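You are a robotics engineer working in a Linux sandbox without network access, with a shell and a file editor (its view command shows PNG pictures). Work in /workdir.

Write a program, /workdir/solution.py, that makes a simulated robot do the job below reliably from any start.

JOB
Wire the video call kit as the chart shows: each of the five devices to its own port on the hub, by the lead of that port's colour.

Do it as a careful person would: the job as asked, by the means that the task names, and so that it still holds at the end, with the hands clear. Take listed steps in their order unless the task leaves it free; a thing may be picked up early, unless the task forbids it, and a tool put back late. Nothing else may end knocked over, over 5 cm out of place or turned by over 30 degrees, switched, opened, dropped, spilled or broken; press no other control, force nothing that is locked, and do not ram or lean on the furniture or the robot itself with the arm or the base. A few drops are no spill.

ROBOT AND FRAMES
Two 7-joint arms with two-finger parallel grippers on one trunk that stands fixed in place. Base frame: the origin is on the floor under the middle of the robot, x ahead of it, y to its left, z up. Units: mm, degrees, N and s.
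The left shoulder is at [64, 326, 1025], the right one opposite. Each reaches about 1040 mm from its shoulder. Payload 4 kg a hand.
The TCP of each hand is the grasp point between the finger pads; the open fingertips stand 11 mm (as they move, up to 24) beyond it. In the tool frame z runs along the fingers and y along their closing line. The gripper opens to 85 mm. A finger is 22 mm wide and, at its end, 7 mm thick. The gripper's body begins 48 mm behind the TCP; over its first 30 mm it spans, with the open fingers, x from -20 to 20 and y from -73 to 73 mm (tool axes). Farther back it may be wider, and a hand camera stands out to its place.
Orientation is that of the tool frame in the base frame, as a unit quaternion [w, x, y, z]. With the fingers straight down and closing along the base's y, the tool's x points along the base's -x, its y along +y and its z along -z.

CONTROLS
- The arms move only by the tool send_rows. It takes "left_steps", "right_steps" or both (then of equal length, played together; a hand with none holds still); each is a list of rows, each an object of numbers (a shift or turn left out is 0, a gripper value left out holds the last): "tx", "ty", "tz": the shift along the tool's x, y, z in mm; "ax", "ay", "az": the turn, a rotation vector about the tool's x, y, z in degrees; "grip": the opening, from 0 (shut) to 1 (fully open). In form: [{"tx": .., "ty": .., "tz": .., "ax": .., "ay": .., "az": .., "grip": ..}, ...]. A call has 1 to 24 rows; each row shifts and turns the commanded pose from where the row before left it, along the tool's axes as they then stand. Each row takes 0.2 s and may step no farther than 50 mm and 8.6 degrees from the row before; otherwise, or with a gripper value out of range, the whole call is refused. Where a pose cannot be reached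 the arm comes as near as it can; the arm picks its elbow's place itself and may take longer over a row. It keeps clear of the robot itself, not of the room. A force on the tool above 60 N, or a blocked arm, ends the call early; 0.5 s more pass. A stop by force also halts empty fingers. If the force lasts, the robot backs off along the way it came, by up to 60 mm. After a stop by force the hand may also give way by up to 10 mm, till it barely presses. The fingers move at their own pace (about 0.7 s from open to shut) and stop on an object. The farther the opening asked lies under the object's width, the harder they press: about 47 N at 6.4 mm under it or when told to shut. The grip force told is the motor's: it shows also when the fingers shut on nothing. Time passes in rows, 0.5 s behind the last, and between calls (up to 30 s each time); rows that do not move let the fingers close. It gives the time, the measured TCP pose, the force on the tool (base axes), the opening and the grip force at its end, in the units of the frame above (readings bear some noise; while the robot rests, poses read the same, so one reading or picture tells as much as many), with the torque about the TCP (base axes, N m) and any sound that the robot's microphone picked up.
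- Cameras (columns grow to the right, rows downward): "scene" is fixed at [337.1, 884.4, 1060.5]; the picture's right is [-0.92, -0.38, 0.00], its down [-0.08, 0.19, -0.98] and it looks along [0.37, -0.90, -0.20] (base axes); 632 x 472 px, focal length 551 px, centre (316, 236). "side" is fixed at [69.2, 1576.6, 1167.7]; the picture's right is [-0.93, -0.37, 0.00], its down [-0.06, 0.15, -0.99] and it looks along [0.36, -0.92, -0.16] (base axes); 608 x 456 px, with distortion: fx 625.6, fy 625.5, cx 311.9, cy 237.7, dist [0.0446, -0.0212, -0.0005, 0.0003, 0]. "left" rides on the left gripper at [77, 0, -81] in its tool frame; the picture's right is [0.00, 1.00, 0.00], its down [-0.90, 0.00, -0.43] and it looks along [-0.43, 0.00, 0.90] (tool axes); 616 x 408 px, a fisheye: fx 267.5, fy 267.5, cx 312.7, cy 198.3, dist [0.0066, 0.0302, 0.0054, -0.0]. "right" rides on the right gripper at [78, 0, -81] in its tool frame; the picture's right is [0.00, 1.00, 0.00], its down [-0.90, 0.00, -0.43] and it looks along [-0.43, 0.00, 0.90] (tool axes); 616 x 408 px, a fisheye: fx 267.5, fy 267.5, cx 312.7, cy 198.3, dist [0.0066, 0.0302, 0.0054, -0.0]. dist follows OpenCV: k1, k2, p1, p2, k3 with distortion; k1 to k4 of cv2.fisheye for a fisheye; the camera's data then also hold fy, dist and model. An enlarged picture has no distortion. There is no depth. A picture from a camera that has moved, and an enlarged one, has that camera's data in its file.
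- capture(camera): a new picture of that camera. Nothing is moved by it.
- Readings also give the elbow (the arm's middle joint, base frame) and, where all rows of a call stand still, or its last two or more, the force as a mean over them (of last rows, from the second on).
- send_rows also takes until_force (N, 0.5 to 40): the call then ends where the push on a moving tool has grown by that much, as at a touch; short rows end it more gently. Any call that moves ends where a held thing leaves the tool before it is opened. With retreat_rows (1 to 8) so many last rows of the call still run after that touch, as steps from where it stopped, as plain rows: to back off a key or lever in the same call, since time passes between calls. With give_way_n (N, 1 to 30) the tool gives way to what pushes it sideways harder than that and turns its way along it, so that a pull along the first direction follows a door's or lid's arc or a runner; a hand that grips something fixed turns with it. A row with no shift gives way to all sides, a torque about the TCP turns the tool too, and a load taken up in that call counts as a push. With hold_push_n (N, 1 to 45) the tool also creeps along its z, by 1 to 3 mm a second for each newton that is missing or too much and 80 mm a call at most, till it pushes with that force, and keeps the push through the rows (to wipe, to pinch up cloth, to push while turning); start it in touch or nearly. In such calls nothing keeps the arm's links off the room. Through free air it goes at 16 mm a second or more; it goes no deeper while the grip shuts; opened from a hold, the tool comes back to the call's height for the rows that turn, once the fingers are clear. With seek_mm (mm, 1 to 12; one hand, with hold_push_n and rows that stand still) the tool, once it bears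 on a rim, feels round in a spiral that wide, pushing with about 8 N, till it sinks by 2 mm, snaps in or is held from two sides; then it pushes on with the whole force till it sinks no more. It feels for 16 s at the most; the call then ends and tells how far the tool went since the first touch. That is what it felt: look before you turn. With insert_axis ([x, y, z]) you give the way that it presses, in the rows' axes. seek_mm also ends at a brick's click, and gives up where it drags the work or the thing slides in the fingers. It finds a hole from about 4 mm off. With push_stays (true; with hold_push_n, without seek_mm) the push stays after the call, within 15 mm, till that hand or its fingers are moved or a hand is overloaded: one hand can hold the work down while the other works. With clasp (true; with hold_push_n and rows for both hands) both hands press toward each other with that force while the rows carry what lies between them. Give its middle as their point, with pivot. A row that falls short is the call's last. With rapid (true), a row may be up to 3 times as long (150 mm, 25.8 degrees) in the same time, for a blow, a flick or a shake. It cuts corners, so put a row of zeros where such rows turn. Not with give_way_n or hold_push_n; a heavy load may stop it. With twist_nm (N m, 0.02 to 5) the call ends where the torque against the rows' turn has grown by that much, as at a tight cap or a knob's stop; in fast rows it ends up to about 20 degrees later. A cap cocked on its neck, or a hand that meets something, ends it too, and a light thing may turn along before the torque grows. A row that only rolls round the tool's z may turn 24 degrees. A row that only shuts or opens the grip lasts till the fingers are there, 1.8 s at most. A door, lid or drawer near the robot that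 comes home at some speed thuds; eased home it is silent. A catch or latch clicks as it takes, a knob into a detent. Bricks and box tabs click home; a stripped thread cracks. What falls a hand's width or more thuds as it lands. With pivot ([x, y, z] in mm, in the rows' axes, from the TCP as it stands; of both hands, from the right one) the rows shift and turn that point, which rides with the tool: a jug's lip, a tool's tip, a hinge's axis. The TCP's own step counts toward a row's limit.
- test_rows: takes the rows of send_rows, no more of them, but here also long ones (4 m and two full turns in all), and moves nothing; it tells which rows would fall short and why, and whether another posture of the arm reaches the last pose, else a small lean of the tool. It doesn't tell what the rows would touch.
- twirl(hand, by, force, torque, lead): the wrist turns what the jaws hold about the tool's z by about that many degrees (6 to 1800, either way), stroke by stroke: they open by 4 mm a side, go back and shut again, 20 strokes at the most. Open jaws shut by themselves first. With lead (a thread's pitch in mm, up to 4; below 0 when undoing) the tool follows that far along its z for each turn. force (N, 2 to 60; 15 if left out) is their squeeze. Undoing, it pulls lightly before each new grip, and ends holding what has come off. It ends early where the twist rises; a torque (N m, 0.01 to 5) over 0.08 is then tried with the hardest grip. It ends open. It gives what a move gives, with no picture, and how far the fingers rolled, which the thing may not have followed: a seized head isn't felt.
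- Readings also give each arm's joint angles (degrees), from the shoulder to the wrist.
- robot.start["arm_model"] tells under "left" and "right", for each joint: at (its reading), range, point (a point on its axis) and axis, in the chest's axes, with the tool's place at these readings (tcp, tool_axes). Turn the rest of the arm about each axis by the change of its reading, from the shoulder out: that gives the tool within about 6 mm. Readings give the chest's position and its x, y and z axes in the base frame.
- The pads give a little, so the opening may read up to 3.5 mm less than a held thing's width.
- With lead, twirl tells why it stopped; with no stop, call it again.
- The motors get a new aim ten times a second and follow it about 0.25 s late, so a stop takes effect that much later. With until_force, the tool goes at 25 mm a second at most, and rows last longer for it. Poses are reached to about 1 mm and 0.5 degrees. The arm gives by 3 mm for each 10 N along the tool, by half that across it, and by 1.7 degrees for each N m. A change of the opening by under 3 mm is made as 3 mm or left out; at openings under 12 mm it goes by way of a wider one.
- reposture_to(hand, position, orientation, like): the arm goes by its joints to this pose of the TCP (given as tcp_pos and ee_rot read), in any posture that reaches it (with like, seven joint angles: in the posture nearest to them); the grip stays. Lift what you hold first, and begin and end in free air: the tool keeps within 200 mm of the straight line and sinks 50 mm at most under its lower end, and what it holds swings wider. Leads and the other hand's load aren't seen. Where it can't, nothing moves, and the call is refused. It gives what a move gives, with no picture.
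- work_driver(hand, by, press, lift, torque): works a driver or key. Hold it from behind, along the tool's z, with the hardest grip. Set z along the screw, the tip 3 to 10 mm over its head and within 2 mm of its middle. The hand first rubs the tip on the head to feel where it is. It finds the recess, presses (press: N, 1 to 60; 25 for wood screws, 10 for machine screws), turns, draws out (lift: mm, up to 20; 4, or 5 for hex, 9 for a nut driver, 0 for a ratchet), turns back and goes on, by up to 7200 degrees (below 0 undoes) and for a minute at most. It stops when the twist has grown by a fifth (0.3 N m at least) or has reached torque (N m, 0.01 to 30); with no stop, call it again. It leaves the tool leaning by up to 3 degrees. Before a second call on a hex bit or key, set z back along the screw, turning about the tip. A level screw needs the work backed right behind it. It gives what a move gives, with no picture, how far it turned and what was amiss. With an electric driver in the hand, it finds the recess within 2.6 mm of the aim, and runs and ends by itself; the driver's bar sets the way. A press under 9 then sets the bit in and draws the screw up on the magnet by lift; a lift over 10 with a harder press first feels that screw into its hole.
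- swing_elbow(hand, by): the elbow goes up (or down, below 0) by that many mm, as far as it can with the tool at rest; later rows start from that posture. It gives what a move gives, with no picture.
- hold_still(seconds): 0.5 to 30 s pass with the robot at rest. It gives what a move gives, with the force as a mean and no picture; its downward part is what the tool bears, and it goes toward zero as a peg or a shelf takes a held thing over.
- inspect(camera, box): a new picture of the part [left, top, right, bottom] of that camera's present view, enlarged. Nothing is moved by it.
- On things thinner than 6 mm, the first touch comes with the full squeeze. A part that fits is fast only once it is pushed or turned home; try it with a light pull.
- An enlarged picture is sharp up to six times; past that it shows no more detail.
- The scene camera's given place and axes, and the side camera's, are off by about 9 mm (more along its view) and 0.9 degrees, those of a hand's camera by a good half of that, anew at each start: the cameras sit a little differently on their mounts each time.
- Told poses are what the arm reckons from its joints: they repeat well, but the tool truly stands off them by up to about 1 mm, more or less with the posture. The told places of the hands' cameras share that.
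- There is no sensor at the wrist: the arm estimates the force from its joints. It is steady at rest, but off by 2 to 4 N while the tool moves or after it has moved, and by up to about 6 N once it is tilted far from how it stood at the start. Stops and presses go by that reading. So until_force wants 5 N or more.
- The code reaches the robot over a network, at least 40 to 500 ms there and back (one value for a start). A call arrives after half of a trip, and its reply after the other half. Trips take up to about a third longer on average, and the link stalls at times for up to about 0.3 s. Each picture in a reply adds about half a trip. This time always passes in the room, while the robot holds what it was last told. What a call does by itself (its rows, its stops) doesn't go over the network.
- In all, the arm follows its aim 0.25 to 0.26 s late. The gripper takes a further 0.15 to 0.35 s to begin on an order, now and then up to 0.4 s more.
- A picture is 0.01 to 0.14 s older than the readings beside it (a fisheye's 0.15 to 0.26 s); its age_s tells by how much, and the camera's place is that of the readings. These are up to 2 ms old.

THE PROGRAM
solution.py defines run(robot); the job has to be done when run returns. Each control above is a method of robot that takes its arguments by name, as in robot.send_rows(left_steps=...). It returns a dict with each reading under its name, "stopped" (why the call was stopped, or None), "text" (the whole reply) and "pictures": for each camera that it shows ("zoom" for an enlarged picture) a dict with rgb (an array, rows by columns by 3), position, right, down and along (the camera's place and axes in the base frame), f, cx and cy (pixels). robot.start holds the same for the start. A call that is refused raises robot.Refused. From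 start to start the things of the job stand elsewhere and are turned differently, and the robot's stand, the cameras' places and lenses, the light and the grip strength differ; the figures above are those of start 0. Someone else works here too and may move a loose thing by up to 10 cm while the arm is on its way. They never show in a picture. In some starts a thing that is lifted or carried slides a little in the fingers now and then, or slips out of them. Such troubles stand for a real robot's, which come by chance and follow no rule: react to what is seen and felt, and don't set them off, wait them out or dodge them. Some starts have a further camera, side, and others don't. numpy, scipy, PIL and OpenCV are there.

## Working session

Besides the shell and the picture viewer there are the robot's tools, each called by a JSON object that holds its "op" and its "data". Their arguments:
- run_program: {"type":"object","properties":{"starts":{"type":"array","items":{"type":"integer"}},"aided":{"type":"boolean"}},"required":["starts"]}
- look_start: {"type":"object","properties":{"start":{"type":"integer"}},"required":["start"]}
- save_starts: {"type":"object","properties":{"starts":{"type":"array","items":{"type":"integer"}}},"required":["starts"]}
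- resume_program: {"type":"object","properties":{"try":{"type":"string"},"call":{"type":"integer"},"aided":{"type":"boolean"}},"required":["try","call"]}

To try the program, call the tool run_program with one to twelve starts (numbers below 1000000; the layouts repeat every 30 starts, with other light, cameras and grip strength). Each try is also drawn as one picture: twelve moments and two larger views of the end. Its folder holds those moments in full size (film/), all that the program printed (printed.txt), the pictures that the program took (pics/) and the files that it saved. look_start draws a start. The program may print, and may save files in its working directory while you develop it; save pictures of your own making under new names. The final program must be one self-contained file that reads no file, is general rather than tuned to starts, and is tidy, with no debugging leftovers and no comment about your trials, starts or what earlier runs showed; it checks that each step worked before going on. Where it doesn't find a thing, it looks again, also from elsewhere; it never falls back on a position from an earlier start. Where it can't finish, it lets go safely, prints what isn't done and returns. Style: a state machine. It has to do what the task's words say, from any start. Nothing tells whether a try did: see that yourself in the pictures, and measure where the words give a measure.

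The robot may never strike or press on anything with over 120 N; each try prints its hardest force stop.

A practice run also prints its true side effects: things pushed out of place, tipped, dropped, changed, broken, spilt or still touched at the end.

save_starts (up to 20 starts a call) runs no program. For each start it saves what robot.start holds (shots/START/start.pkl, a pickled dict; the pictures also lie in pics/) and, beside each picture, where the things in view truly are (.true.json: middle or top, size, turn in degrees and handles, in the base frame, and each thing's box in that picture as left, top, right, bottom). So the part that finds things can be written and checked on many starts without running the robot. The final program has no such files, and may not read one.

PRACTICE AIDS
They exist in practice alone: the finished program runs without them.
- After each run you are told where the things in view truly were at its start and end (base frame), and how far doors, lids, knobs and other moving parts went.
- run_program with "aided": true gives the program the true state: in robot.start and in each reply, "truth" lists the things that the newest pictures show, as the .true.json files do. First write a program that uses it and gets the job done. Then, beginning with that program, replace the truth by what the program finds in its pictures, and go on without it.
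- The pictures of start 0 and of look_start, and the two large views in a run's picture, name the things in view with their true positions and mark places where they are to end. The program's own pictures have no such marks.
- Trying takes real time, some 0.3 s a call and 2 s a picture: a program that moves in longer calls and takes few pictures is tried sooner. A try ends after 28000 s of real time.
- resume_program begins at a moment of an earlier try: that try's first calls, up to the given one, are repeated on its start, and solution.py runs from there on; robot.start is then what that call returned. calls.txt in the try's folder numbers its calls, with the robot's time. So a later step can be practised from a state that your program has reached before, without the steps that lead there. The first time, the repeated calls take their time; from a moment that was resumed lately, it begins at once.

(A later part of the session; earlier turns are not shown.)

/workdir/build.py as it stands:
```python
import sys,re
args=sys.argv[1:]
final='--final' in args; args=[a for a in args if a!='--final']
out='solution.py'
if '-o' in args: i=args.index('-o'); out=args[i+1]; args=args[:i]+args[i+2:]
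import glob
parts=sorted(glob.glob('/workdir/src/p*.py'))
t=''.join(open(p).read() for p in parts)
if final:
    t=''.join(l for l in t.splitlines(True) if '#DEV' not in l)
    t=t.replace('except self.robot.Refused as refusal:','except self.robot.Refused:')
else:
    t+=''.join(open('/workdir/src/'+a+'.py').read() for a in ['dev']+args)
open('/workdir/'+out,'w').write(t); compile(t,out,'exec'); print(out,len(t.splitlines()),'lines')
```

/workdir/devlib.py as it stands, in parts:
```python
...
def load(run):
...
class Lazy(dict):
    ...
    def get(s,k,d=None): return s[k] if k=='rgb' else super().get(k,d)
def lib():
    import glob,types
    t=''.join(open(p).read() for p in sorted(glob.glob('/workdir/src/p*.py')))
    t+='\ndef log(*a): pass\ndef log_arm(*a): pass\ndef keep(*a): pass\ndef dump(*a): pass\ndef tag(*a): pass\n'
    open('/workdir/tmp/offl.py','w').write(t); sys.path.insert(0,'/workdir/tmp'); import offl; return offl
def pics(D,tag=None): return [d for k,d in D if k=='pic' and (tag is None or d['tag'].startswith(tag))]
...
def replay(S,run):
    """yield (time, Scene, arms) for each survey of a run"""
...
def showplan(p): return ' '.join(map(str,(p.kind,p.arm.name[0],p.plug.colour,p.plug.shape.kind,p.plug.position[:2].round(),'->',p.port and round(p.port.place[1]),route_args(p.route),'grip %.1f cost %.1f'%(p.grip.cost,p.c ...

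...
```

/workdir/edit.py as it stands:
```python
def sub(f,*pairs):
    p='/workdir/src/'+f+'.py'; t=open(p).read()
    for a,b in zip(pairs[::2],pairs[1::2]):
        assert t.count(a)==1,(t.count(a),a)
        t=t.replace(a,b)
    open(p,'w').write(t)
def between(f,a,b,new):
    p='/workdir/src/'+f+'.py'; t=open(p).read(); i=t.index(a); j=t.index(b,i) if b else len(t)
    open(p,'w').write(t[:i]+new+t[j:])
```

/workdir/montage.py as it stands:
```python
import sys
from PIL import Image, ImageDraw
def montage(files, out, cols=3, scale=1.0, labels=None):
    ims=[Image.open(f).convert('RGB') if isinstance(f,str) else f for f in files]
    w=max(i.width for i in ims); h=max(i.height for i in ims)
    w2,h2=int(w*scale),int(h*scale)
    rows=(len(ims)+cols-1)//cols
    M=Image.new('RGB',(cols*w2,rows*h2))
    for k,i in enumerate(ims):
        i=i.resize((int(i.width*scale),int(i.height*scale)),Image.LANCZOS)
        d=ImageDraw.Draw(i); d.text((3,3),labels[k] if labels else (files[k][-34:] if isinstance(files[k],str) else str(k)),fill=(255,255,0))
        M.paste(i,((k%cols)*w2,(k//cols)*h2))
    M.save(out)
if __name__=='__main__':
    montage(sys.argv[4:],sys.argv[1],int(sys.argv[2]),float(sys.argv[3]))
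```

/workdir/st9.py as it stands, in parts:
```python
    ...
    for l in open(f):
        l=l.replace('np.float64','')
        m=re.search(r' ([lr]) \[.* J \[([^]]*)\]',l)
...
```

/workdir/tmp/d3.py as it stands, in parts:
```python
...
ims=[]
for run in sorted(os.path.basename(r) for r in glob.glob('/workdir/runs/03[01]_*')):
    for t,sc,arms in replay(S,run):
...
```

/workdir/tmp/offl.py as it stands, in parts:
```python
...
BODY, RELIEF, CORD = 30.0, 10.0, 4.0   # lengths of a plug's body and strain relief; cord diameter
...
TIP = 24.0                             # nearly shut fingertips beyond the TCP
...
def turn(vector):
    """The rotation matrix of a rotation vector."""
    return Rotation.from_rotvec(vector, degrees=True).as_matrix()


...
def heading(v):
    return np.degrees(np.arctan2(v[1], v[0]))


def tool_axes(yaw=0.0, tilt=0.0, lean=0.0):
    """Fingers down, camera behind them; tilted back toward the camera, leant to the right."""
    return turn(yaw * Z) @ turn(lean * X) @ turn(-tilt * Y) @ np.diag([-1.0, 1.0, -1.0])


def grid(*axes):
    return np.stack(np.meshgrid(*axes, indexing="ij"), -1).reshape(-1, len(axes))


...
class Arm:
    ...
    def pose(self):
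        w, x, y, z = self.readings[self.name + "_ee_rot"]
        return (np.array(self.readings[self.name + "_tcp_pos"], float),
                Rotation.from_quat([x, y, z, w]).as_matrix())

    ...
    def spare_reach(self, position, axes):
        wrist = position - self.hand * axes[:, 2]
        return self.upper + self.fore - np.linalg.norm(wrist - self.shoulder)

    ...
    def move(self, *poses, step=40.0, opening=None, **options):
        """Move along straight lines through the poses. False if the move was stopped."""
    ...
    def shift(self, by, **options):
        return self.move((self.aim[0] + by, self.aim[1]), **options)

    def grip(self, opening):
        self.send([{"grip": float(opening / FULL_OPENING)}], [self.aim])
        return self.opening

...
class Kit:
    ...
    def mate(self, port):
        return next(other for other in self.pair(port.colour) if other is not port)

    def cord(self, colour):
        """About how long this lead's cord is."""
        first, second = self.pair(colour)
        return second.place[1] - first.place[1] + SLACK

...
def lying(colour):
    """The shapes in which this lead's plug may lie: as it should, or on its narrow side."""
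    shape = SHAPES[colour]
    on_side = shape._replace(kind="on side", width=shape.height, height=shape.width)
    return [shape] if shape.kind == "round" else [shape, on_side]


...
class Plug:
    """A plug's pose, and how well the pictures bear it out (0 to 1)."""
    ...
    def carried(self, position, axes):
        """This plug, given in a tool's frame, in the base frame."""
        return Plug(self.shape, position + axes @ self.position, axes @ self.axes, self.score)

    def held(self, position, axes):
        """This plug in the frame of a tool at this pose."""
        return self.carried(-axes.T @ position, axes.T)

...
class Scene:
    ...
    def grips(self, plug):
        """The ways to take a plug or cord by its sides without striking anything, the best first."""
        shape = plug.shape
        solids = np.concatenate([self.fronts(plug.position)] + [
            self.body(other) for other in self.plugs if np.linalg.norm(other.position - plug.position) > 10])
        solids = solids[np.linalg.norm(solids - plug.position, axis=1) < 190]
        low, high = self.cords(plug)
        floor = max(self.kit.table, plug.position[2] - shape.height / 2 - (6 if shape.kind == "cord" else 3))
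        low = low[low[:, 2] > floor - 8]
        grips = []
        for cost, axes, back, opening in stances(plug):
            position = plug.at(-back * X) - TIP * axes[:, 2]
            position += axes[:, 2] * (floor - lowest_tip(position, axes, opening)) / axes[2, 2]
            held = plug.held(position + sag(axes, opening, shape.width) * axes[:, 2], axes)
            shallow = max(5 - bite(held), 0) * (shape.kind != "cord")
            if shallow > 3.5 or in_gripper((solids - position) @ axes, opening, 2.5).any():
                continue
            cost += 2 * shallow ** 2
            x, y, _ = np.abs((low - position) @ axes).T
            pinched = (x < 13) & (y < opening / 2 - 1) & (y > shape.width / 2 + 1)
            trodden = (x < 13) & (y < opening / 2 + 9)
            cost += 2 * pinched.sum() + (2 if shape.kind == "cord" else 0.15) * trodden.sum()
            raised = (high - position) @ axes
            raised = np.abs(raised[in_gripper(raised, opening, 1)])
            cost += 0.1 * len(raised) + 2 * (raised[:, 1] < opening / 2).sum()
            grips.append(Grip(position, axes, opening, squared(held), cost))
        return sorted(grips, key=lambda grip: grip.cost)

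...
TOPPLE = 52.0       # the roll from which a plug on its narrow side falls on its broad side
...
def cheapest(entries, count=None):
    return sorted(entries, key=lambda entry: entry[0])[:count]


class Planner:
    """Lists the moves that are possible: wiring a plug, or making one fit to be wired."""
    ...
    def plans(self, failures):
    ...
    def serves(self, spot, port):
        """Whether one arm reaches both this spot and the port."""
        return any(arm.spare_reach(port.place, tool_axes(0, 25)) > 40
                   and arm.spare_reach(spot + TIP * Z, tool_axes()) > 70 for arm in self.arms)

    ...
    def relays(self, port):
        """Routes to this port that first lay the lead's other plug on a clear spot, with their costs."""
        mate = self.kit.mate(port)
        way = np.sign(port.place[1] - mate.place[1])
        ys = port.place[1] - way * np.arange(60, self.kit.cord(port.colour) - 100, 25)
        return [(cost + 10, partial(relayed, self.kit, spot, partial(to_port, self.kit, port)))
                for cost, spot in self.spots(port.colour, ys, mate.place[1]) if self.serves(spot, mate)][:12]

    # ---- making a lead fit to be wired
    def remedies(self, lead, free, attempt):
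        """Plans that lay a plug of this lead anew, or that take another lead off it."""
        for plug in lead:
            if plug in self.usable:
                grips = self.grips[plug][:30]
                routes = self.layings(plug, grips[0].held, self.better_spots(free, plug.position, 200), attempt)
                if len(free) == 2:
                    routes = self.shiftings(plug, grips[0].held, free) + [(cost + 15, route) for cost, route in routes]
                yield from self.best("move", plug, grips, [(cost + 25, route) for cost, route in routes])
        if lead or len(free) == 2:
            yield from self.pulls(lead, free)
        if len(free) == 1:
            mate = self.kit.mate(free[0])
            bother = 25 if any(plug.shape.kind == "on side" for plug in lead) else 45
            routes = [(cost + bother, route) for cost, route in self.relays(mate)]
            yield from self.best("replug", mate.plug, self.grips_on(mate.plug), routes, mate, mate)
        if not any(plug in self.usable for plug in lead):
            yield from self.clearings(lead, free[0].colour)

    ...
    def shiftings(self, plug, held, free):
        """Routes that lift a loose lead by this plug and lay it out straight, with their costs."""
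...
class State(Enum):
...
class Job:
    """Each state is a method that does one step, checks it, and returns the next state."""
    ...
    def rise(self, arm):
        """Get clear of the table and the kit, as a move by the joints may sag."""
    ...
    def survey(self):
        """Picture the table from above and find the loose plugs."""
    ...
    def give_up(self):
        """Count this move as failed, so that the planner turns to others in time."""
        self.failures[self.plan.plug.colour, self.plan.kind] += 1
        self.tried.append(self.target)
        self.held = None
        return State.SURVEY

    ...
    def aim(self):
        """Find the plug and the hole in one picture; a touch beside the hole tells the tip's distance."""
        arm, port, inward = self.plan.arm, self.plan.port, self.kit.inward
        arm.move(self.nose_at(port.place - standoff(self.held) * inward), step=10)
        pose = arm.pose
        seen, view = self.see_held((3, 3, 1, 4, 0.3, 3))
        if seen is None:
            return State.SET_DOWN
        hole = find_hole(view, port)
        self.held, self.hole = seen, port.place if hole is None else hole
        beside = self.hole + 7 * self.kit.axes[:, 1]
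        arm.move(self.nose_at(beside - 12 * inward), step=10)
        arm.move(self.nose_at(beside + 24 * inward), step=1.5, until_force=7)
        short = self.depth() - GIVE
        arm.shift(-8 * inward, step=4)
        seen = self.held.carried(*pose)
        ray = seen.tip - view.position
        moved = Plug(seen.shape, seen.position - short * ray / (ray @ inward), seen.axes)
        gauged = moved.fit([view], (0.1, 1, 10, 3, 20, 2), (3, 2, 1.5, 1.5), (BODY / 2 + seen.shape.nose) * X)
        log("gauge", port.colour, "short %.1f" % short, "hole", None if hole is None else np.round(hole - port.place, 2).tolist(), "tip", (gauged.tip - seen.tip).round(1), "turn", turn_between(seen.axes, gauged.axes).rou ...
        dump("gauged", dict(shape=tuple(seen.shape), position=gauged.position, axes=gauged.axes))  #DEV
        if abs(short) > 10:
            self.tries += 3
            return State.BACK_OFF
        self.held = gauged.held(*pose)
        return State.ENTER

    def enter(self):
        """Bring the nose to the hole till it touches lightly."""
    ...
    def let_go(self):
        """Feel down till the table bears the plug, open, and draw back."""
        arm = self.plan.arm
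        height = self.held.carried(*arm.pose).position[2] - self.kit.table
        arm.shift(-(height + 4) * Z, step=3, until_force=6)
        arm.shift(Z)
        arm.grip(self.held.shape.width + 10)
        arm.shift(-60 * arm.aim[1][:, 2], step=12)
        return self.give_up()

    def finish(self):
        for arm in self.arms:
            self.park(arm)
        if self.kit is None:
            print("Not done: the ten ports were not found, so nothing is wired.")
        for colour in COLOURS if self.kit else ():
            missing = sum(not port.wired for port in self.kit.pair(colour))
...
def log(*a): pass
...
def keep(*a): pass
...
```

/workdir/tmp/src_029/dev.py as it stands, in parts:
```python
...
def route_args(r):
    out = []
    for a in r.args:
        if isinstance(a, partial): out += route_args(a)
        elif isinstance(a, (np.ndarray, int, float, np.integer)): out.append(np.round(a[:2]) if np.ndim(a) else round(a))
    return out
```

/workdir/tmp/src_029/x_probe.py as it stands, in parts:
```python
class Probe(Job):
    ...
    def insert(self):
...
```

```bash
cd /workdir; for r in $(cd runs; ls -d 01[5-9]* 02* 03*); do [ -f runs/$r/log.txt ] && ./py mv.py $r 2>/dev/null | grep "move . [a-z]* on side" | awk -v r=$r '{print r,$1,$3,$4}'; done | head -50; cat mkresume.py; grep -n "" src/x_resume.py | cut -c1-160 | head -40
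```

```text
016_start330 2323 l white
016_start330 2690 r white
016_start332 2514 r white
016_start332 2566 r white
016_start332 2616 r white
016_start332 2830 r white
016_start332 2882 r white
016_start332 3003 r white
016_start332 3048 r white
016_start332 3097 r white
016_start340 772 l yellow
016_start340 964 l yellow
016_start341 1166 r white
016_start341 1322 r white
016_start341 1490 r white
016_start343 1630 l green
018_start335 1453 l blue
018_start335 1567 l blue
018_start335 1645 l blue
019_start380 770 l yellow
019_start381 634 r white
019_start381 781 r white
019_start381 861 r white
022_start385 852 l yellow
023_start389 269 l yellow
023_start392 1305 r white
023_start392 1420 r white
023_start392 1494 r white
023_start392 1534 r white
023_start392 1604 r white
023_start392 1852 r white
023_start392 1936 r white
023_start394 1240 l yellow
023_start394 1319 l yellow
023_start394 1565 l yellow
023_start394 1640 l yellow
023_start401 290 l green
023_start402 2461 l white
023_start402 2540 l white
025_start394 1228 l yellow
026_start421 907 l blue
026_start424 1332 r yellow
027_start451 764 l green
027_start452 1317 r white
027_start452 1608 r white
027_start452 2152 r white
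027_start452 2232 r white
027_start452 2865 r white
027_start452 2922 r white
029_start513 2235 l white
# mkresume.py RUN logtime [extra]: resume at the SURVEY that begins at/after this log time
from devlib import *
import base64,zlib,re
run,T=sys.argv[1],int(sys.argv[2])
L=open(f'runs/{run}/log.txt').read().splitlines()
i=next(i for i,l in enumerate(L) if '== SURVEY' in l and int(l.split()[0])>=T)
rt=float(re.search(r' t (\S+) J',next(l for l in L[i::-1] if ' J [' in l))[1])
npic=sum(' pic ' in l[:14] for l in L[:i])
calls=[l.split() for l in open(f'runs/{run}/calls.txt') if l[0].isdigit() or l.strip()[:1].isdigit()]
call=[c for c in calls if abs(float(c[1])-rt)<0.06 and c[3] in('send_rows','reposture_to')][-1]
D=load(run); err={}; wired=[False]*10; nxt=None
for k,d in D:
    if k=='kit': kit=d
    if k=='pic':
        if d['n']>=npic: nxt=True
        if d['tag']=='SURVEY': err[d['hand']]=d['error']
    if k=='scene':
        wired=d['wired']
        if nxt: break
st=pickle.load(open('shots/0/start.pkl','rb'))
st={k:v for k,v in st.items() if k in('arm_model','chest axes','chest position') or k.startswith(('left_','right_'))}|{'pictures':{n:{**st['pictures'][n],'rgb':np.zeros_like(st['pictures'][n]['rgb'])} for n in('left','right')}}
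blob=base64.b85encode(zlib.compress(pickle.dumps((st,kit,err,wired)))).decode()
open('src/x_resume.py','w').write('''

def restore(robot):
    import base64, zlib, types
    st, k, err, wired = _pickle.loads(zlib.decompress(base64.b85decode(%r)))
    job = Job(types.SimpleNamespace(start=st))
    now = robot.hold_still(seconds=0.5)
    for arm in job.arms:
        arm.robot = robot; arm.note(now); arm.aim = arm.pose; arm.mount_error = err[arm.name]
    kit = job.kit = object.__new__(Kit)
    kit.ports = [Port(c, p) for c, p in k["ports"]]; kit.axes = k["axes"]; kit.inward = kit.axes[:, 0]; kit.table = kit.ports[0].place[2] - PORT_HEIGHT
    for p, w in zip(kit.ports, wired): p.wired = w
    dump("kit", k); log("kit resumed")
    return job


def run(robot):
    restore(robot).run(State.SURVEY)
'''%blob)
print('call',call,'wired',wired)
1:
2:
3:def restore(robot):
4:    import base64, zlib, types
5:    st, k, err, wired = _pickle.loads(zlib.decompress(base64.b85decode('c%1Fl4UkpUeE{(N0#S^jVN!HZsnujd1VI{W661S{@`ziIfPji-*^jsTo-X?~Z{IGgz=&h{*!Ws4UaguoX=~ers
6:    job = Job(types.SimpleNamespace(start=st))
7:    now = robot.hold_still(seconds=0.5)
8:    for arm in job.arms:
9:        arm.robot = robot; arm.note(now); arm.aim = arm.pose; arm.mount_error = err[arm.name]
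10:    kit = job.kit = object.__new__(Kit)
11:    kit.ports = [Port(c, p) for c, p in k["ports"]]; kit.axes = k["axes"]; kit.inward = kit.axes[:, 0]; kit.table = kit.ports[0].place[2] - PORT_HEIGHT
12:    for p, w in zip(kit.ports, wired): p.wired = w
13:    dump("kit", k); log("kit resumed")
14:    return job
15:
16:
17:def run(robot):
18:    restore(robot).run(State.SURVEY)
```

```bash
cd /workdir; ./py mkresume.py 023_start389 225; grep "== SURVEY" runs/023_start389/log.txt | head -4; cat > src/x_exp.py <<'EOF'


SHALLOW = False
def peek(self, name):
    arm = self.plan.arm
    r = arm.robot.inspect(camera=arm.name, box=[160, 150, 460, 400]); keep(arm, r)
    t = [(x.get("middle"), x.get("turn"), x.get("size")) for x in r.get("truth", []) if x.get("name", "").startswith(self.plan.plug.colour + " plug")]
    print(name, arm.pose[0].round(1), arm.force, t)

def let_go(self):
    arm = self.plan.arm
    height = self.held.carried(*arm.pose).position[2] - self.kit.table
    print("held", self.held.position, self.plan.kind, route_args(self.plan.route))
    arm.shift(-(height + 4) * Z, step=3, until_force=6)
    arm.shift(Z)
    peek(self, "down")
    arm.grip(self.held.shape.width + 10)
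    peek(self, "open")
    for k in range(3):
        arm.shift(-20 * arm.aim[1][:, 2], step=12)
        peek(self, "back")
    self.rise(arm)
    self.survey()
    print([(p.colour, p.shape.kind, p.position.round()) for p in self.scene.plugs if p.colour == self.plan.plug.colour])
    return State.DONE
Job.let_go = let_go

def choose(self):
    options = Planner(self.scene, list(self.bare), self.barred, self.tried).plans(self.failures)
    options = [p for p in options if p.kind == "move" and p.plug.shape.kind == "on side"] or options
    self.plan, self.target = options[0], options[0].plug
    print(self.plan.kind, self.plan.plug.shape, self.plan.plug.position, self.plan.plug.yaw)
    return State.LOOK
Job.choose = choose
EOF
python3 build.py x_resume x_exp; ./py - <<'EOF'
import json,glob
print(open(glob.glob('/workdir/shots/0/pics/*scene*.true.json')[0]).read()[:700])
EOF
```

```text
call ['93', '224.7', 's', 'send_rows'] wired [False, False, False, False, False, False, False, np.True_, False, False]
   84 == SURVEY
  238 == SURVEY
  318 == SURVEY
  399 == SURVEY
solution.py 1914 lines
{"time_s": 0.0, "things": [{"name": "blue lead", "centre": [642.0, 183.0, 742.0], "corners": [[611.0, 123.0, 742.0], [687.0, 119.0, 742.0], [686.0, 277.0, 745.0], [573.0, 202.0, 742.0]], "top_z": 745.0, "box": [248, 325, 354, 371]}, {"name": "blue plug", "centre": [645.0, 305.0, 745.0], "size": [17.0, 11.0, 49.0], "yaw": -7.0, "tilt": 90, "foot_top_z": [740.0, 751.0], "box": [248, 369, 276, 388]}, {"name": "blue plug", "centre": [689.0, 299.0, 745.0], "size": [17.0, 11.0, 49.0], "yaw": -8.0, "tilt": 90, "foot_top_z": [740.0, 751.0], "box": [220, 361, 249, 380]}, {"name": "yellow lead", "centre": [606.0, -246.0, 744.0], "corners": [[621.0, -311.0, 745.0], [649.0, -294.0, 746.0], [587.0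, -166.
```

```bash
cd /workdir; sed -i 's/(x.get("middle"), x.get("turn"), x.get("size"))/(x.get("centre"), x.get("yaw"), x.get("foot_top_z"))/' src/x_exp.py; python3 build.py x_resume x_exp
```

```text
solution.py 1914 lines
```

{"op": "resume_program", "data": {"try": "023_start389", "call": 93, "aided": true}}

```text
start 389: the program ran to its end; ended at 330 s after 57 calls; force stops 0; side effects: none; picture: runs/032_start389/film.png
truly, at the start (base frame, mm): blue lead middle [592.0, 278.0, 742.0]; blue plug middle [636.0, 408.0, 745.0], turned -28.0 degrees; blue plug middle [675.0, 388.0, 745.0], turned -28.0 degrees; yellow lead middle [528.0, -254.0, 743.0]; yellow plug middle [521.0, -147.0, 747.0], turned -9.0 degrees; yellow plug middle [565.0, -154.0, 747.0], turned -9.0 degrees; green lead middle [600.0, -29.0, 743.0]; green plug middle [566.0, 74.0, 747.0], turned 26.0 degrees; green plug middle [606.0, 93.0, 747.0], turned 26.0 degrees; red lead middle [662.0, 394.0, 746.0]; red plug middle [635.0, 509.0, 746.0], turned 14.0 degrees; red plug middle [678.0, 519.0, 746.0], turned 14.0 degrees; white lead middle [671.0, -237.0, 742.0]; white plug middle [636.0, -92.0, 746.0], turned 23.0 degrees; white plug middle [677.0, -75.0, 746.0], turned 23.0 degrees
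truly, at the end (base frame, mm): blue lead middle [598.0, 275.0, 742.0]; blue plug middle [636.0, 409.0, 745.0], turned -26.0 degrees; blue plug middle [675.0, 388.0, 745.0], turned -28.0 degrees; yellow lead middle [569.0, 252.0, 764.0]; yellow plug middle [692.0, 198.0, 782.0], turned -90.0 degrees; yellow plug middle [567.0, 387.0, 748.0], turned 134.0 degrees; green lead middle [600.0, -29.0, 743.0]; green plug middle [566.0, 74.0, 747.0], turned 26.0 degrees; green plug middle [606.0, 93.0, 747.0], turned 26.0 degrees; red lead middle [662.0, 394.0, 746.0]; red plug middle [635.0, 509.0, 746.0], turned 14.0 degrees; red plug middle [678.0, 519.0, 746.0], turned 14.0 degrees; white lead middle [671.0, -237.0, 742.0]; white plug middle [636.0, -92.0, 746.0], turned 23.0 degrees; white plug middle [677.0, -75.0, 746.0], turned 23.0 degrees
move Shape(colour='yellow', kind='on side', width=14, height=16, nose=13, nose_width=11.7) [575.3 314.9 747.6] 73.6508848113694
held [-5.   0.1 22.9] move [array([560., 389.]), 60, -52]
down [541.3 390.8 766.8] [0.2 1.3 0.5] [([692.0, 198.0, 782.0], -90.0, [775.0, 789.0]), ([559.0, 391.0, 753.0], -29.0, [742.0, 763.0])]
open [541.9 390.6 768.5] [-0.6  1.1  3.9] [([692.0, 198.0, 782.0], -90.0, [775.0, 789.0]), ([567.0, 387.0, 748.0], 134.0, [740.0, 756.0])]
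back [528.  395.9 780.3] [ 0.8  0.5 -0.1] [([692.0, 198.0, 782.0], -90.0, [775.0, 789.0]), ([567.0, 387.0, 748.0], 134.0, [740.0, 756.0])]
back [513.9 400.5 794. ] [0.2 0.1 0.4] [([692.0, 198.0, 782.0], -90.0, [775.0, 789.0]), ([567.0, 387.0, 748.0], 134.0, [740.0, 756.0])]
back [499.3 405.7 807.1] [0.4 0.6 0.6] [([692.0, 198.0, 782.0], -90.0, [775.0, 789.0]), ([567.0, 387.0, 748.0], 134.0, [740.0, 756.0])]
[('yellow', 'on side', array([567., 384., 750.]))]
```

```bash
cd /workdir; cat > tmp/d5.py <<'EOF'
import glob,re,collections,os
st=collections.defaultdict(lambda:[0,0])
for f in sorted(glob.glob('/workdir/runs/02[3-9]*/log.txt')+glob.glob('/workdir/runs/03[01]*/log.txt')):
    moves=[];cur=None;side={};first=False
    for l in open(f):
        w=l.split()
        if '== SURVEY' in l: side=dict()
        if len(w)>3 and w[1]=='plug': side[w[2]]=side.get(w[2]) or 'on side' in l
        if '== CHOOSE' in l: first=True
        if len(w)>3 and w[1]=='plan' and first:
            first=False; cur=dict(kind=w[2],col=w[4],side=side.get(w[4]),ons='on side' in l,done=False,seat=False,line=l,t=w[0],width=None); moves.append(cur)
        if cur and len(w)>2 and w[1]=='close' and 'on side' in l: side[cur['col']]=True; cur['side']=True
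        if cur and '== CARRY' in l: cur['done']=True
        if cur and len(w)>2 and w[1]=='SEAT': cur['seat']=True
    moves=[m for m in moves if m['done']]
    for i,m in enumerate(moves):
        if m['side'] and m['kind']!='wire':
            nxt=[n for n in moves[i+1:] if n['col']==m['col']]
            ok=bool(nxt) and nxt[0]['kind']=='wire' and nxt[0]['seat']
            k=m['kind']+(' side' if m['ons'] else '')+(' shift' if m['kind']=='move' and m['line'].count('array')>1 else '')
            for key in ((k,'all'),(k,m['col'])): st[key][0]+=ok; st[key][1]+=1
for k,v in sorted(st.items()): print(k,v)
EOF
./py tmp/d5.py
```

```text
('move side', 'all') [5, 19]
('move side', 'blue') [1, 2]
('move side', 'green') [1, 3]
('move side', 'white') [2, 5]
('move side', 'yellow') [1, 9]
('move side shift', 'all') [2, 2]
('move side shift', 'yellow') [2, 2]
('pull', 'all') [23, 41]
('pull', 'blue') [6, 6]
('pull', 'green') [1, 1]
('pull', 'white') [7, 15]
('pull', 'yellow') [9, 19]
('replug', 'all') [3, 10]
('replug', 'blue') [1, 2]
('replug', 'green') [2, 3]
('replug', 'white') [0, 4]
('replug', 'yellow') [0, 1]
```

```bash
cd /workdir; cp tmp/offl.py tmp/offl_old.py; ./py - <<'EOF'
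from edit import *
sub('p4_plan','''        mate = self.kit.mate(port)
        way = np.sign(port.place[1] - mate.place[1])
        ys = port.place[1] - way * np.arange(60, self.kit.cord(port.colour) - 100, 25)
        return [(cost + 10, partial(relayed, self.kit, spot, partial(to_port, self.kit, port)))
                for cost, spot in self.spots(port.colour, ys, mate.place[1]) if self.serves(spot, mate)][:12]
''','''        mate, cord, routes = self.kit.mate(port), self.kit.cord(port.colour), []
        ys = port.place[1] - np.sign(port.place[1] - mate.place[1]) * np.arange(60, cord - 100, 25)
        spots = [(cost, spot) for cost, spot in self.spots(port.colour, ys, mate.place[1]) if self.serves(spot, mate)]
        for arm in self.arms:
            routes += [(cost + 10, partial(relayed, self.kit, spot, partial(to_port, self.kit, port)))
                       for cost, spot in spots if arm.spare_reach(spot + (cord + 110) * Z, tool_axes(0, 70)) > 20][:10]
        return cheapest(routes)
''',
'''        floor = max(self.kit.table, plug.position[2] - shape.height / 2 - (6 if shape.kind == "cord" else 3))
''','''        # Held deep, a plug on its side would ride on the lower finger when it is to topple.
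        depth = {"cord": CORD / 2 + 6, "on side": 4}.get(shape.kind, shape.height / 2 + 3)
        floor = max(self.kit.table, plug.position[2] - depth)
''',
'''                if len(free) == 2:
                    routes = self.shiftings(plug, grips[0].held, free) + [(cost + 15, route) for cost, route in routes]
''','''                if len(free) == 2 or plug.shape.kind == "on side":
                    routes = [(cost + 15, route) for cost, route in routes]
                if len(free) == 2:
                    routes = self.shiftings(plug, grips[0].held, free) + routes
''')
sub('p5_job','''        """Feel down till the table bears the plug, open, and draw back."""
        arm = self.plan.arm
        height = self.held.carried(*arm.pose).position[2] - self.kit.table
        arm.shift(-(height + 4) * Z, step=3, until_force=6)
        arm.shift(Z)
        arm.grip(self.held.shape.width + 10)
        arm.shift(-60 * arm.aim[1][:, 2], step=12)
        return self.give_up()
''','''        """Feel down till the table bears the plug, open, and draw back.

        A leaning hand is set upright over the spot, so that its lower finger carries nothing off.
        """
        arm, axes = self.plan.arm, self.plan.arm.aim[1]
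        x, y, z = self.held.carried(*arm.pose).position
        arm.shift((self.kit.table - 4 - z) * Z, step=3, until_force=6)
        arm.shift(Z)
        arm.grip(self.held.shape.width + 10)
        arm.shift(-60 * axes[:, 2], step=12)
        lean = heading([-axes[2, 2], axes[2, 1]])
        if abs(lean) > TOPPLE / 2:
            arm.move((np.array([x, y, self.kit.table + 95]), axes @ turn(lean * X)), opening=40)
        return self.give_up()
''',
'''        self.held = gauged.held(*pose)
        return State.ENTER
''','''        self.held = gauged.held(*pose)
        fingertips = (grid([-11, 11], [0], [TIP]) - self.held.position) @ self.held.axes[:, 0]
        return State.ENTER if fingertips.max() < BODY / 2 else State.SET_DOWN    # else they meet the face first
''')
EOF
cat > tmp/d6.py <<'EOF'
import sys,glob,os,time; sys.path.insert(0,'/workdir')
from devlib import *
from collections import Counter
from multiprocessing import Pool
S=lib(); import offl_old as O
def work(run):
    out=[]; T=[0,0]; n=0
    for (t,sc,arms),(_,so,ao) in zip(replay(S,run),replay(O,run)):
        a,b=sc(),so(); t0=time.time(); P=S.Planner(a,arms).plans(Counter()); t1=time.time(); Q=O.Planner(b,ao).plans(Counter()); T[0]+=t1-t0; T[1]+=time.time()-t1; n+=1
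        p,q=[showplan(x[0]).replace('np.float64','').replace('.,',',').replace('.]',']') if x else None for x in (P,Q)]
        if (p or '').split('grip')[0]!=(q or '').split('grip')[0]: out.append(f'{run} {t}\n   new {p}\n   old {q}')
    return out,T,n
with Pool(6) as pool: R=pool.map(work,sorted(os.path.basename(r) for r in glob.glob('/workdir/runs/03[01]_*')))
for o,T,n in R:
    for l in o: print(l)
print(np.sum([r[1] for r in R],0),sum(r[2] for r in R))
a=S.tool_axes(60,15,-52); lean=S.heading([-a[2,2],a[2,1]]); print(lean,(a@S.turn(lean*S.X)).round(2).tolist())
EOF
nproc; OMP_NUM_THREADS=1 ./py tmp/d6.py
```

```text
2
Still running in the background as job /tmp/bash_jobs.1000/28259aadf5ad (pid 11133).
```

```bash
cd /workdir; J=/tmp/bash_jobs.1000/28259aadf5ad; ls $J; cat $J/rc 2>/dev/null; cat $J/stdout | cut -c1-170 | head -90; cat $J/stderr | tail -5; ps aux | grep d6.py | grep -v grep | wc -l; diff <(cat tmp/src_030/p*.py) <(cat src/p*.py) | grep -c '^[<>]'
```

```text
pid
rc
stderr
stdout
waiter
0
2
030_start543 1582
   new wire r white flat [ 615. -126] -> -286 [([580, -51])] grip 4.8 cost 20.8
   old wire r white flat [ 615. -126] -> 116 [([ 580, -294])] grip 13.2 cost 29.9
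030_start547 534
   new wire l white flat [621. 127] -> 115 [([560,   5])] grip 3.1 cost 25.3
   old wire l red round [600. 518] -> 71 [([ 579, -189])] grip 0.1 cost 35.8
030_start547 1416
   new wire l white flat [621. 127] -> 115 [([619, -45])] grip 3.1 cost 30.0
   old move l white flat [621. 127] -> None [([596, 420]), ([619, -61]), -90, 0] grip 3.1 cost 42.1
030_start550 543
   new wire l white flat [640. 119] -> 116 [([580, -69])] grip 9.2 cost 26.1
   old wire l green flat [549. 165] -> 160 [] grip 0.1 cost 37.4
030_start550 1018
   new wire l white flat [640. 119] -> 116 [([580, -69])] grip 7.8 cost 26.9
   old wire l red round [595. 501] -> 72 [([ 580, -189])] grip 0.1 cost 37.4
030_start550 1869
   new wire l white flat [640. 118] -> 116 [([560, -69])] grip 4.2 cost 29.4
   old move l white flat [640. 118] -> None [([595, 346]), ([ 560, -136]), -90, 0] grip 4.2 cost 41.1
030_start551 1832
   new pull r green cord [511.  47] -> None [([599, -86]), ([-0, -1]), 76] grip 0.5 cost 5.8
   old move r green on side [576.  85] -> None [([599, -86]), 90, -52] grip 0.1 cost 5.5
030_start552 1215
   new wire l white flat [610. 104] -> 165 [([580, -70])] grip 3.1 cost 18.1
   old wire r white flat [610. 104] -> -236 [([580, -76])] grip 12.6 cost 29.0
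030_start552 1383
   new wire l white flat [649. 104] -> 165 [([580, -70])] grip 1.4 cost -9.0
   old wire r white flat [649. 104] -> 165 [([ 580, -245])] grip 14.4 cost 5.9
030_start553 608
   new wire l white flat [646. 123] -> 66 [([580, -69])] grip 8.2 cost 25.5
   old wire l red round [647. 540] -> 22 [([ 580, -238])] grip 21.3 cost 40.2
030_start553 1040
   new wire l white flat [644. 117] -> 66 [([600, -44])] grip 4.2 cost 25.3
   old move l white flat [644. 117] -> None [([595, 421]), ([600, -60]), -90, 0] grip 4.2 cost 38.2
031_start557 1203
   new replug l blue flat [690. 154] -> 154 [([580, 539])] grip 0.1 cost 9.1
   old move l blue on side [595. 488] -> None [([580, 515]), 90, -52] grip 4.8 cost 6.3
031_start559 577
   new wire l white flat [644. 159] -> 166 [([580, -69])] grip 0.5 cost 15.8
   old wire l green flat [552. 162] -> 210 [] grip 0.1 cost 19.2
031_start559 1038
   new wire l white flat [644. 159] -> 166 [([580, -69])] grip 4.2 cost 18.7
   old wire l white flat [644. 159] -> -236 [([600, 149])] grip 15.5 cost 35.8
031_start562 1998
   new wire r white flat [ 608. -142] -> -285 [([560, -75])] grip 9.8 cost 26.3
   old wire r white flat [ 608. -142] -> 116 [([ 580, -294])] grip 9.8 cost 26.3
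031_start563 2524
   new wire r white flat [ 528. -154] -> -236 [([560,  74])] grip 0.1 cost 15.1
   old wire l white flat [ 528. -154] -> 166 [] grip 0.1 cost 17.1
031_start563 2787
   new replug l white flat [690. 166] -> 166 [([560,  81])] grip 0.1 cost 35.2
   old clear l green flat [690.  10] -> None [([580, 210]), 0, 0] grip 0.2 cost 63.7
031_start563 2890
   new pull r white cord [574. -60] -> None [([ 620, -236]), ([ 0, -1]), 116] grip 0.0 cost 6.0
   old move l green on side [579. 188] -> None [([620, -11]), 60, -52] grip 0.1 cost -1.3
031_start563 3001
   new replug l green flat [690. 210] -> 210 [([580, -25])] grip 0.3 cost 10.2
   old move l green on side [600. 125] -> None [([580, -36]), 60, -52] grip 1.9 cost 2.9
031_start563 3819
   new replug l white flat [690. 166] -> 166 [([600, -19])] grip 0.1 cost 35.2
   old None
031_start563 3841
   new replug l white flat [690. 166] -> 166 [([600, -19])] grip 0.3 cost 35.5
   old None
031_start563 3866
   new replug l white flat [690. 166] -> 166 [([600, -19])] grip 0.1 cost 35.3
   old None
[1250.1 1227.8] 341
-52.95946057326655 [[-0.31, -0.95, 0.05], [-0.94, 0.31, 0.15], [-0.16, 0.0, -0.99]]
0
55
```

```bash
cd /workdir; grep "== SURVEY" runs/019_start381/log.txt | head -8 | tr '\n' ' '; ./py mv.py 019_start381 | head -8; cat > src/x_exp.py <<'EOF'


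def peek(self, name):
    arm = self.plan.arm
    r = arm.robot.inspect(camera=arm.name, box=[160, 150, 460, 400]); keep(arm, r)
    t = [(x.get("centre"), x.get("yaw"), x.get("foot_top_z")) for x in r.get("truth", []) if x.get("name", "").startswith(self.plan.plug.colour + " plug")]
    print(name, arm.pose[0].round(), [x for x in t if x[0][0] < 680])

_let_go = Job.let_go
def let_go(self):
    print("held", self.held.position, self.plan.kind, route_args(self.plan.route))
    _let_go(self)
    peek(self, "after")
    self.survey()
    print([(p.shape.kind, p.position.round()) for p in self.scene.plugs if p.colour == self.plan.plug.colour])
    return State.CHOOSE
Job.let_go = let_go

def choose(self):
    self.moves += 1
    options = Planner(self.scene, list(self.bare), self.barred, self.tried).plans(self.failures)
    options = [p for p in options if p.kind == "move" and p.plug.shape.kind == "on side"]
    if not options or self.moves > 3: return State.DONE
    self.plan, self.target = options[0], options[0].plug
    print(self.plan.kind, self.plan.plug.colour, self.plan.plug.position, "%.0f" % self.plan.plug.yaw, "grip %.1f" % self.plan.grip.cost)
    return State.LOOK
Job.choose = choose
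EOF
```

```text
   79 == SURVEY   192 == SURVEY   281 == SURVEY   338 == SURVEY   417 == SURVEY   589 == SURVEY   652 == SURVEY   748 == SURVEY ##### 019_start381 122g 223g 
  317 l blue [642 304] -> 154 [559 439] w17.6 LOST | 
  370 pull r white cord [631 -134] [580 -109] [-0 1] 96] w2.8 | 445w 
  617 r white [559 5] -> 66 c(z13 p0 side) | 
  634 move r white on side [560 5] [560 105] 90 -52] c(z14 p-0 side) w12.0 | 
  686 pull r white cord [532 -78] [580 -104] [-0 1] 90] w2.0 | 
  781 move r white on side [613 -120] [580 -95] 30 52] c(z12 p-3 side) w12.0 | 
  861 move r white on side [615 -120] [580 -95] 60 -52] c(z14 p-3 side) w12.0 | 
```

```bash
cd /workdir; ./py mkresume.py 019_start381 589; python3 build.py x_resume x_exp
```

```text
call ['230', '616.9', 's', 'send_rows'] wired [np.True_, False, np.True_, False, False, np.True_, False, False, False, False]
solution.py 1920 lines
```

{"op": "resume_program", "data": {"try": "019_start381", "call": 230, "aided": true}}

```text
start 381: the program ran to its end; ended at 639 s after 15 calls; force stops 0; side effects: none; picture: runs/033_start381/film.png
truly, at the start (base frame, mm): blue lead middle [622.0, 200.0, 742.0]; blue plug middle [641.0, 303.0, 745.0], turned 7.0 degrees; blue plug middle [685.0, 308.0, 745.0], turned 7.0 degrees; yellow lead middle [563.0, -289.0, 743.0]; yellow plug middle [537.0, -185.0, 747.0], turned 2.0 degrees; yellow plug middle [581.0, -184.0, 747.0], turned 2.0 degrees; green lead middle [610.0, -19.0, 743.0]; green plug middle [595.0, 96.0, 747.0], turned 4.0 degrees; green plug middle [639.0, 99.0, 747.0], turned 4.0 degrees; red lead middle [632.0, 375.0, 743.0]; red plug middle [621.0, 472.0, 746.0], turned 31.0 degrees; red plug middle [659.0, 495.0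, 746.0], turned 31.0 degrees; white lead middle [647.0, -199.0, 742.0]; white plug middle [638.0, -40.0, 746.0], turned -5.0 degrees; white plug middle [682.0, -44.0, 746.0], turned -5.0 degrees
truly, at the end (base frame, mm): blue lead middle [622.0, 199.0, 742.0]; blue plug middle [642.0, 301.0, 745.0], turned 6.0 degrees; blue plug middle [685.0, 308.0, 745.0], turned 7.0 degrees; yellow lead middle [563.0, -288.0, 743.0]; yellow plug middle [537.0, -185.0, 747.0], turned 2.0 degrees; yellow plug middle [581.0, -182.0, 747.0], turned 2.0 degrees; green lead middle [596.0, 7.0, 769.0]; green plug middle [691.0, 109.0, 782.0], turned -89.0 degrees; green plug middle [691.0, -90.0, 782.0], turned -90.0 degrees; red lead middle [632.0, 375.0, 743.0]; red plug middle [621.0, 472.0, 746.0], turned 31.0 degrees; red plug middle [659.0, 495.0, 746.0], turned 31.0 degrees; white lead middle [522.0, -214.0, 756.0]; white plug middle [689.0, -335.0, 782.0], turned -90.0 degrees; white plug middle [559.0, 4.0, 752.0], turned -177.0 degrees
```

```bash
cd /workdir; cat runs/033_start381/log.txt | grep "plug \|FAULT" | cut -c1-120; python3 - <<'EOF'
p='/workdir/src/x_exp.py'; t=open(p).read()
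t=t.replace('''    self.moves += 1
''','''    self.moves += 1
    self.scene.plugs = [Plug(lying(p.colour)[-1], p.position, turn(p.yaw * Z)) if p.position[2] > self.kit.table + p.shape.height / 2 + 2.5 and p.colour == "white" else p for p in self.scene.plugs]
''')
open(p,'w').write(t)
EOF
python3 build.py x_resume x_exp
```

```text
  549 plug red round [622.6 470.9 745.7] yaw 122 pitch 0 score 0.96
  549 plug red round [660.1 493.8 745.9] yaw 121 pitch 0 score 0.96
  549 plug blue flat [685.9 309.1 746.1] yaw 96 pitch -1 score 0.93
  549 plug blue flat [642.1 302.5 745.6] yaw 96 pitch -2 score 0.92
  549 plug yellow flat [ 537.4 -187.3  749.1] yaw 92 pitch 3 score 0.87
  549 plug yellow flat [ 581.2 -184.2  750.2] yaw 92 pitch 2 score 0.85
  549 plug white flat [559.    4.8 752.4] yaw 93 pitch 2 score 0.70
solution.py 1921 lines
```

{"op": "resume_program", "data": {"try": "019_start381", "call": 230, "aided": true}}

```text
start 381: the program ran to its end; ended at 692 s after 42 calls; force stops 0; side effects: none; picture: runs/034_start381/film.png
truly, at the start (base frame, mm): blue lead middle [622.0, 200.0, 742.0]; blue plug middle [641.0, 303.0, 745.0], turned 7.0 degrees; blue plug middle [685.0, 308.0, 745.0], turned 7.0 degrees; yellow lead middle [563.0, -289.0, 743.0]; yellow plug middle [537.0, -185.0, 747.0], turned 2.0 degrees; yellow plug middle [581.0, -184.0, 747.0], turned 2.0 degrees; green lead middle [610.0, -19.0, 743.0]; green plug middle [595.0, 96.0, 747.0], turned 4.0 degrees; green plug middle [639.0, 99.0, 747.0], turned 4.0 degrees; red lead middle [632.0, 375.0, 743.0]; red plug middle [621.0, 472.0, 746.0], turned 31.0 degrees; red plug middle [659.0, 495.0, 746.0], turned 31.0 degrees; white lead middle [647.0, -199.0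, 742.0]; white plug middle [638.0, -40.0, 746.0], turned -5.0 degrees; white plug middle [682.0, -44.0, 746.0], turned -5.0 degrees
truly, at the end (base frame, mm): blue lead middle [622.0, 199.0, 742.0]; blue plug middle [642.0, 301.0, 745.0], turned 6.0 degrees; blue plug middle [685.0, 308.0, 745.0], turned 7.0 degrees; yellow lead middle [563.0, -288.0, 743.0]; yellow plug middle [537.0, -185.0, 747.0], turned 2.0 degrees; yellow plug middle [581.0, -182.0, 747.0], turned 2.0 degrees; green lead middle [594.0, 7.0, 767.0]; green plug middle [691.0, 109.0, 782.0], turned -89.0 degrees; green plug middle [691.0, -90.0, 782.0], turned -91.0 degrees; red lead middle [632.0, 375.0, 743.0]; red plug middle [621.0, 472.0, 746.0], turned 31.0 degrees; red plug middle [659.0, 495.0, 746.0], turned 31.0 degrees; white lead middle [517.0, -217.0, 753.0]; white plug middle [689.0, -335.0, 782.0], turned -90.0 degrees; white plug middle [560.0, 6.0, 746.0], turned 159.0 degrees
move white [559.    4.6 752.3] 93 grip 3.5
```

```bash
cd /workdir; grep -v "pic " runs/034_start381/log.txt | awk '/== LOOK/{f=1} f' | cut -c1-170 | sed 's/ J \[.*\]//' | head -24; ./py - <<'EOF'
from devlib import *
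D=load('034_start381'); P=[d for d in pics(D) if d['tag'] in('LOOK','GRASP')]
montage([Image.open(d['file']).resize((380,380)) for d in P],'/workdir/tmp/m.png',3,1,[d['tag'] for d in P])
EOF
```

```text
   24 == LOOK
   29   . jump l [ 449.9  480.3 1039.9] err [-0.1  0.3 -0.1] 0.3 F [ 2.3  0.9 -1.1] w 40.0 t 648.5  
   31   . jump r [ 450.8  -36.9 1025.9] err [-0.2  0.3  0.3] 0.1 F [ 0.2 -1.5  0.5] w 29.7 t 652.4  
   32   . rows 3  r [450.4 -37.6 925.6] err [-0.6 -0.4  0. ] 0.1 F [-0.5 -0.6  1. ] w 23.5 t 653.8  
   33   . rows 3  r [560.9 -31.6 880. ] err [ 0.1  0.1 -0.6] 0.4 F [-1.2  0.4  0.9] w 23.5 t 655.4  
   34 close on side [559.1   5.  753.8] yaw 93.7 pitch 1.4 roll 42.3 [[0.85, 0.77], [1.0, 1.0]]
   34 grip 24 [-1.8  0.  32. ] tilt 23 lean -11 cost 29.6
   34 == GRASP
   35   . rows 5  r [602.3 -35.4 840.5] err [-0.1  0.3  0.2] 0.2 F [-0.5  0.   1.5] w 23.5 t 657.5  
   37   . rows 4  r [582.3 -17.8 800.4] err [-0.2  0.1 -0. ] 0.1 F [-0.3  0.5  1. ] w 23.5 t 659.0  
   43   . rows 9 {'until_force': 6} r [573.4 -10.  782.1] err [-0.  -0.3 -0.1] 0.1 F [-1.6  1.6  1.2] w 23.5 t 661.4  
   43 touch False short 0.0
   44   . rows 1  r [571.6  -8.2 779.4] err [-0.6  0.4 -0.3] 0.2 F [-0.2 -0.4  2.3] w 23.5 t 662.3  
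   47   . rows 1  r [572.1  -9.  779.7] err [-0.1 -0.4  0. ] 0.1 F [-0.5  0.5  1.9] w 0.0 t 663.6  
   47 width 0.0
   49   . rows 1  r [572.1  -9.  779.6] err [-0.1 -0.4 -0.1] 0.1 F [-0.4  0.5  1.8] w 24.1 t 665.0  
   52   . rows 4  r [597.6 -30.8 830. ] err [0.6 0.1 0.5] 0.1 F [-0.7 -0.1  0.2] w 24.1 t 666.5  
   52 == SURVEY
   53   . rows 7  r [ 608.1  -65.9 1004.5] err [0. 0. 0.] 0.0 F [-0.4  0.5  0.3] w 24.1 t 669.6  
   53 SHORT ['right hand out of reach, approached as far as the arm can: row 7 (row 7: joint 5, 6 at its end (1 is at the shoulder); short by 36.0 mm and 0.0 degrees)']
   56   . jump r [ 592.7 -318.9 1030.6] err [-0.2 -0.5 -0.2] 0.3 F [-0.7  0.4  0.4] w 24.1 t 674.5  
   59   . jump r [ 662.3  -41.5 1030.4] err [-0.2  0.2 -0.4] 0.4 F [-0.4  0.3  1.2] w 24.1 t 678.1  
   63   . jump r [ 450.  -480.  1040.5] err [0.  0.  0.5] 0.4 F [1.  0.3 1.4] w 24.1 t 684.0  
   65   . jump l [ 594.2  233.6 1031.8] err [-0.1  0.3 -0.1] 0.3 F [ 1.3  0.6 -1. ] w 40.0 t 687.5  
```

```bash
cd /workdir; ./py - <<'EOF'
from edit import *
sub('p4_plan','''        # Held deep, a plug on its side would ride on the lower finger when it is to topple.
        depth = {"cord": CORD / 2 + 6, "on side": 4}.get(shape.kind, shape.height / 2 + 3)
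        floor = max(self.kit.table, plug.position[2] - depth)
''','''        floor = max(self.kit.table, plug.position[2] - shape.height / 2 - (6 if shape.kind == "cord" else 3))
''')
p='/workdir/src/x_exp.py'; t=open(p).read()
t=t.replace('''p.position[2] > self.kit.table + p.shape.height / 2 + 2.5 and''','''p.shape.kind == "flat" and p.position[2] > self.kit.table + p.shape.height / 2 + 3.5 and''').replace('p.plug.shape.kind == "on side"]','p.plug.shape.kind == "on side" and p.plug.colour == "white"]')
open(p,'w').write(t)
EOF
grep "== SURVEY" runs/031_start563/log.txt | awk '$1>3100' | tr '\n' ' '; ./py mkresume.py 031_start563 3150; python3 build.py x_resume x_exp
```

```text
 3198 == SURVEY  3286 == SURVEY  3442 == SURVEY  3690 == SURVEY  3794 == SURVEY  3822 == SURVEY  3844 == SURVEY call ['909', '2459.3', 's', 'send_rows'] wired [False, np.False_, np.False_, np.True_, np.True_, np.True_, np.True_, np.True_, np.True_, np.True_]
solution.py 1919 lines
```

{"op": "resume_program", "data": {"try": "031_start563", "call": 909, "aided": true}}

```text
start 563: the program ran to its end; ended at 2595 s after 53 calls; force stops 0; side effects: none; picture: runs/035_start563/film.png
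truly, at the start (base frame, mm): blue lead middle [600.0, 421.0, 742.0]; blue plug middle [648.0, 551.0, 745.0], turned -36.0 degrees; blue plug middle [684.0, 526.0, 746.0], turned -36.0 degrees; yellow lead middle [546.0, -144.0, 743.0]; yellow plug middle [509.0, -44.0, 747.0], turned 8.0 degrees; yellow plug middle [552.0, -38.0, 747.0], turned 8.0 degrees; green lead middle [646.0, 87.0, 743.0]; green plug middle [584.0, 189.0, 747.0], turned 21.0 degrees; green plug middle [625.0, 205.0, 747.0], turned 21.0 degrees; red lead middle [508.0, 364.0, 742.0]; red plug middle [546.0, 484.0, 746.0], turned -28.0 degrees; red plug middle [585.0, 463.0, 746.0], turned -28.0 degrees; white lead middle [676.0, -38.0, 743.0]; white plug middle [639.0, 104.0, 746.0], turned 28.0 degrees; white plug middle [678.0, 125.0, 746.0], turned 28.0 degrees
truly, at the end (base frame, mm): blue lead middle [602.0, 402.0, 763.0]; blue plug middle [689.0, 254.0, 782.0], turned -91.0 degrees; blue plug middle [689.0, 550.0, 782.0], turned -90.0 degrees; yellow lead middle [604.0, 359.0, 762.0]; yellow plug middle [691.0, 298.0, 782.0], turned -90.0 degrees; yellow plug middle [691.0, 418.0, 782.0], turned -89.0 degrees; green lead middle [607.0, 94.0, 760.0]; green plug middle [691.0, 210.0, 782.0], turned 90.0 degrees; green plug middle [605.0, 129.0, 754.0], turned -127.0 degrees; red lead middle [567.0, 87.0, 757.0]; red plug middle [691.0, 122.0, 782.0], turned -90.0 degrees; red plug middle [583.0, 188.0, 748.0], turned -25.0 degrees; white lead middle [629.0, -83.0, 755.0]; white plug middle [688.0, 164.0, 782.0], turned -85.0 degrees; white plug middle [577.0, -239.0, 750.0], turned -159.0 degrees
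move white [ 585.2 -166.1  751.7] 61 grip 0.7
held [-1.5  0.  16.4] move [array([ 580., -236.]), 60, -52]
after [ 581. -236.  836.] [([577.0, -239.0, 750.0], -159.0, [740.0, 760.0])]
[('flat', array([ 577., -241.,  744.]))]
```

```bash
cd /workdir; ./py - <<'EOF'
from edit import *
sub('p4_plan','''        floor = max(self.kit.table, plug.position[2] - shape.height / 2 - (6 if shape.kind == "cord" else 3))
''','''        floor = max(self.kit.table, plug.position[2] - shape.height / 2 - (6 if shape.kind == "cord" else 3))
        if shape.kind == "on side" and abs(plug.roll) < 12:
            floor = plug.position[2] - 3    # held any deeper, it rides on the lower finger instead of toppling
''')
EOF
python3 build.py x_resume x_exp
```

```text
solution.py 1921 lines
```

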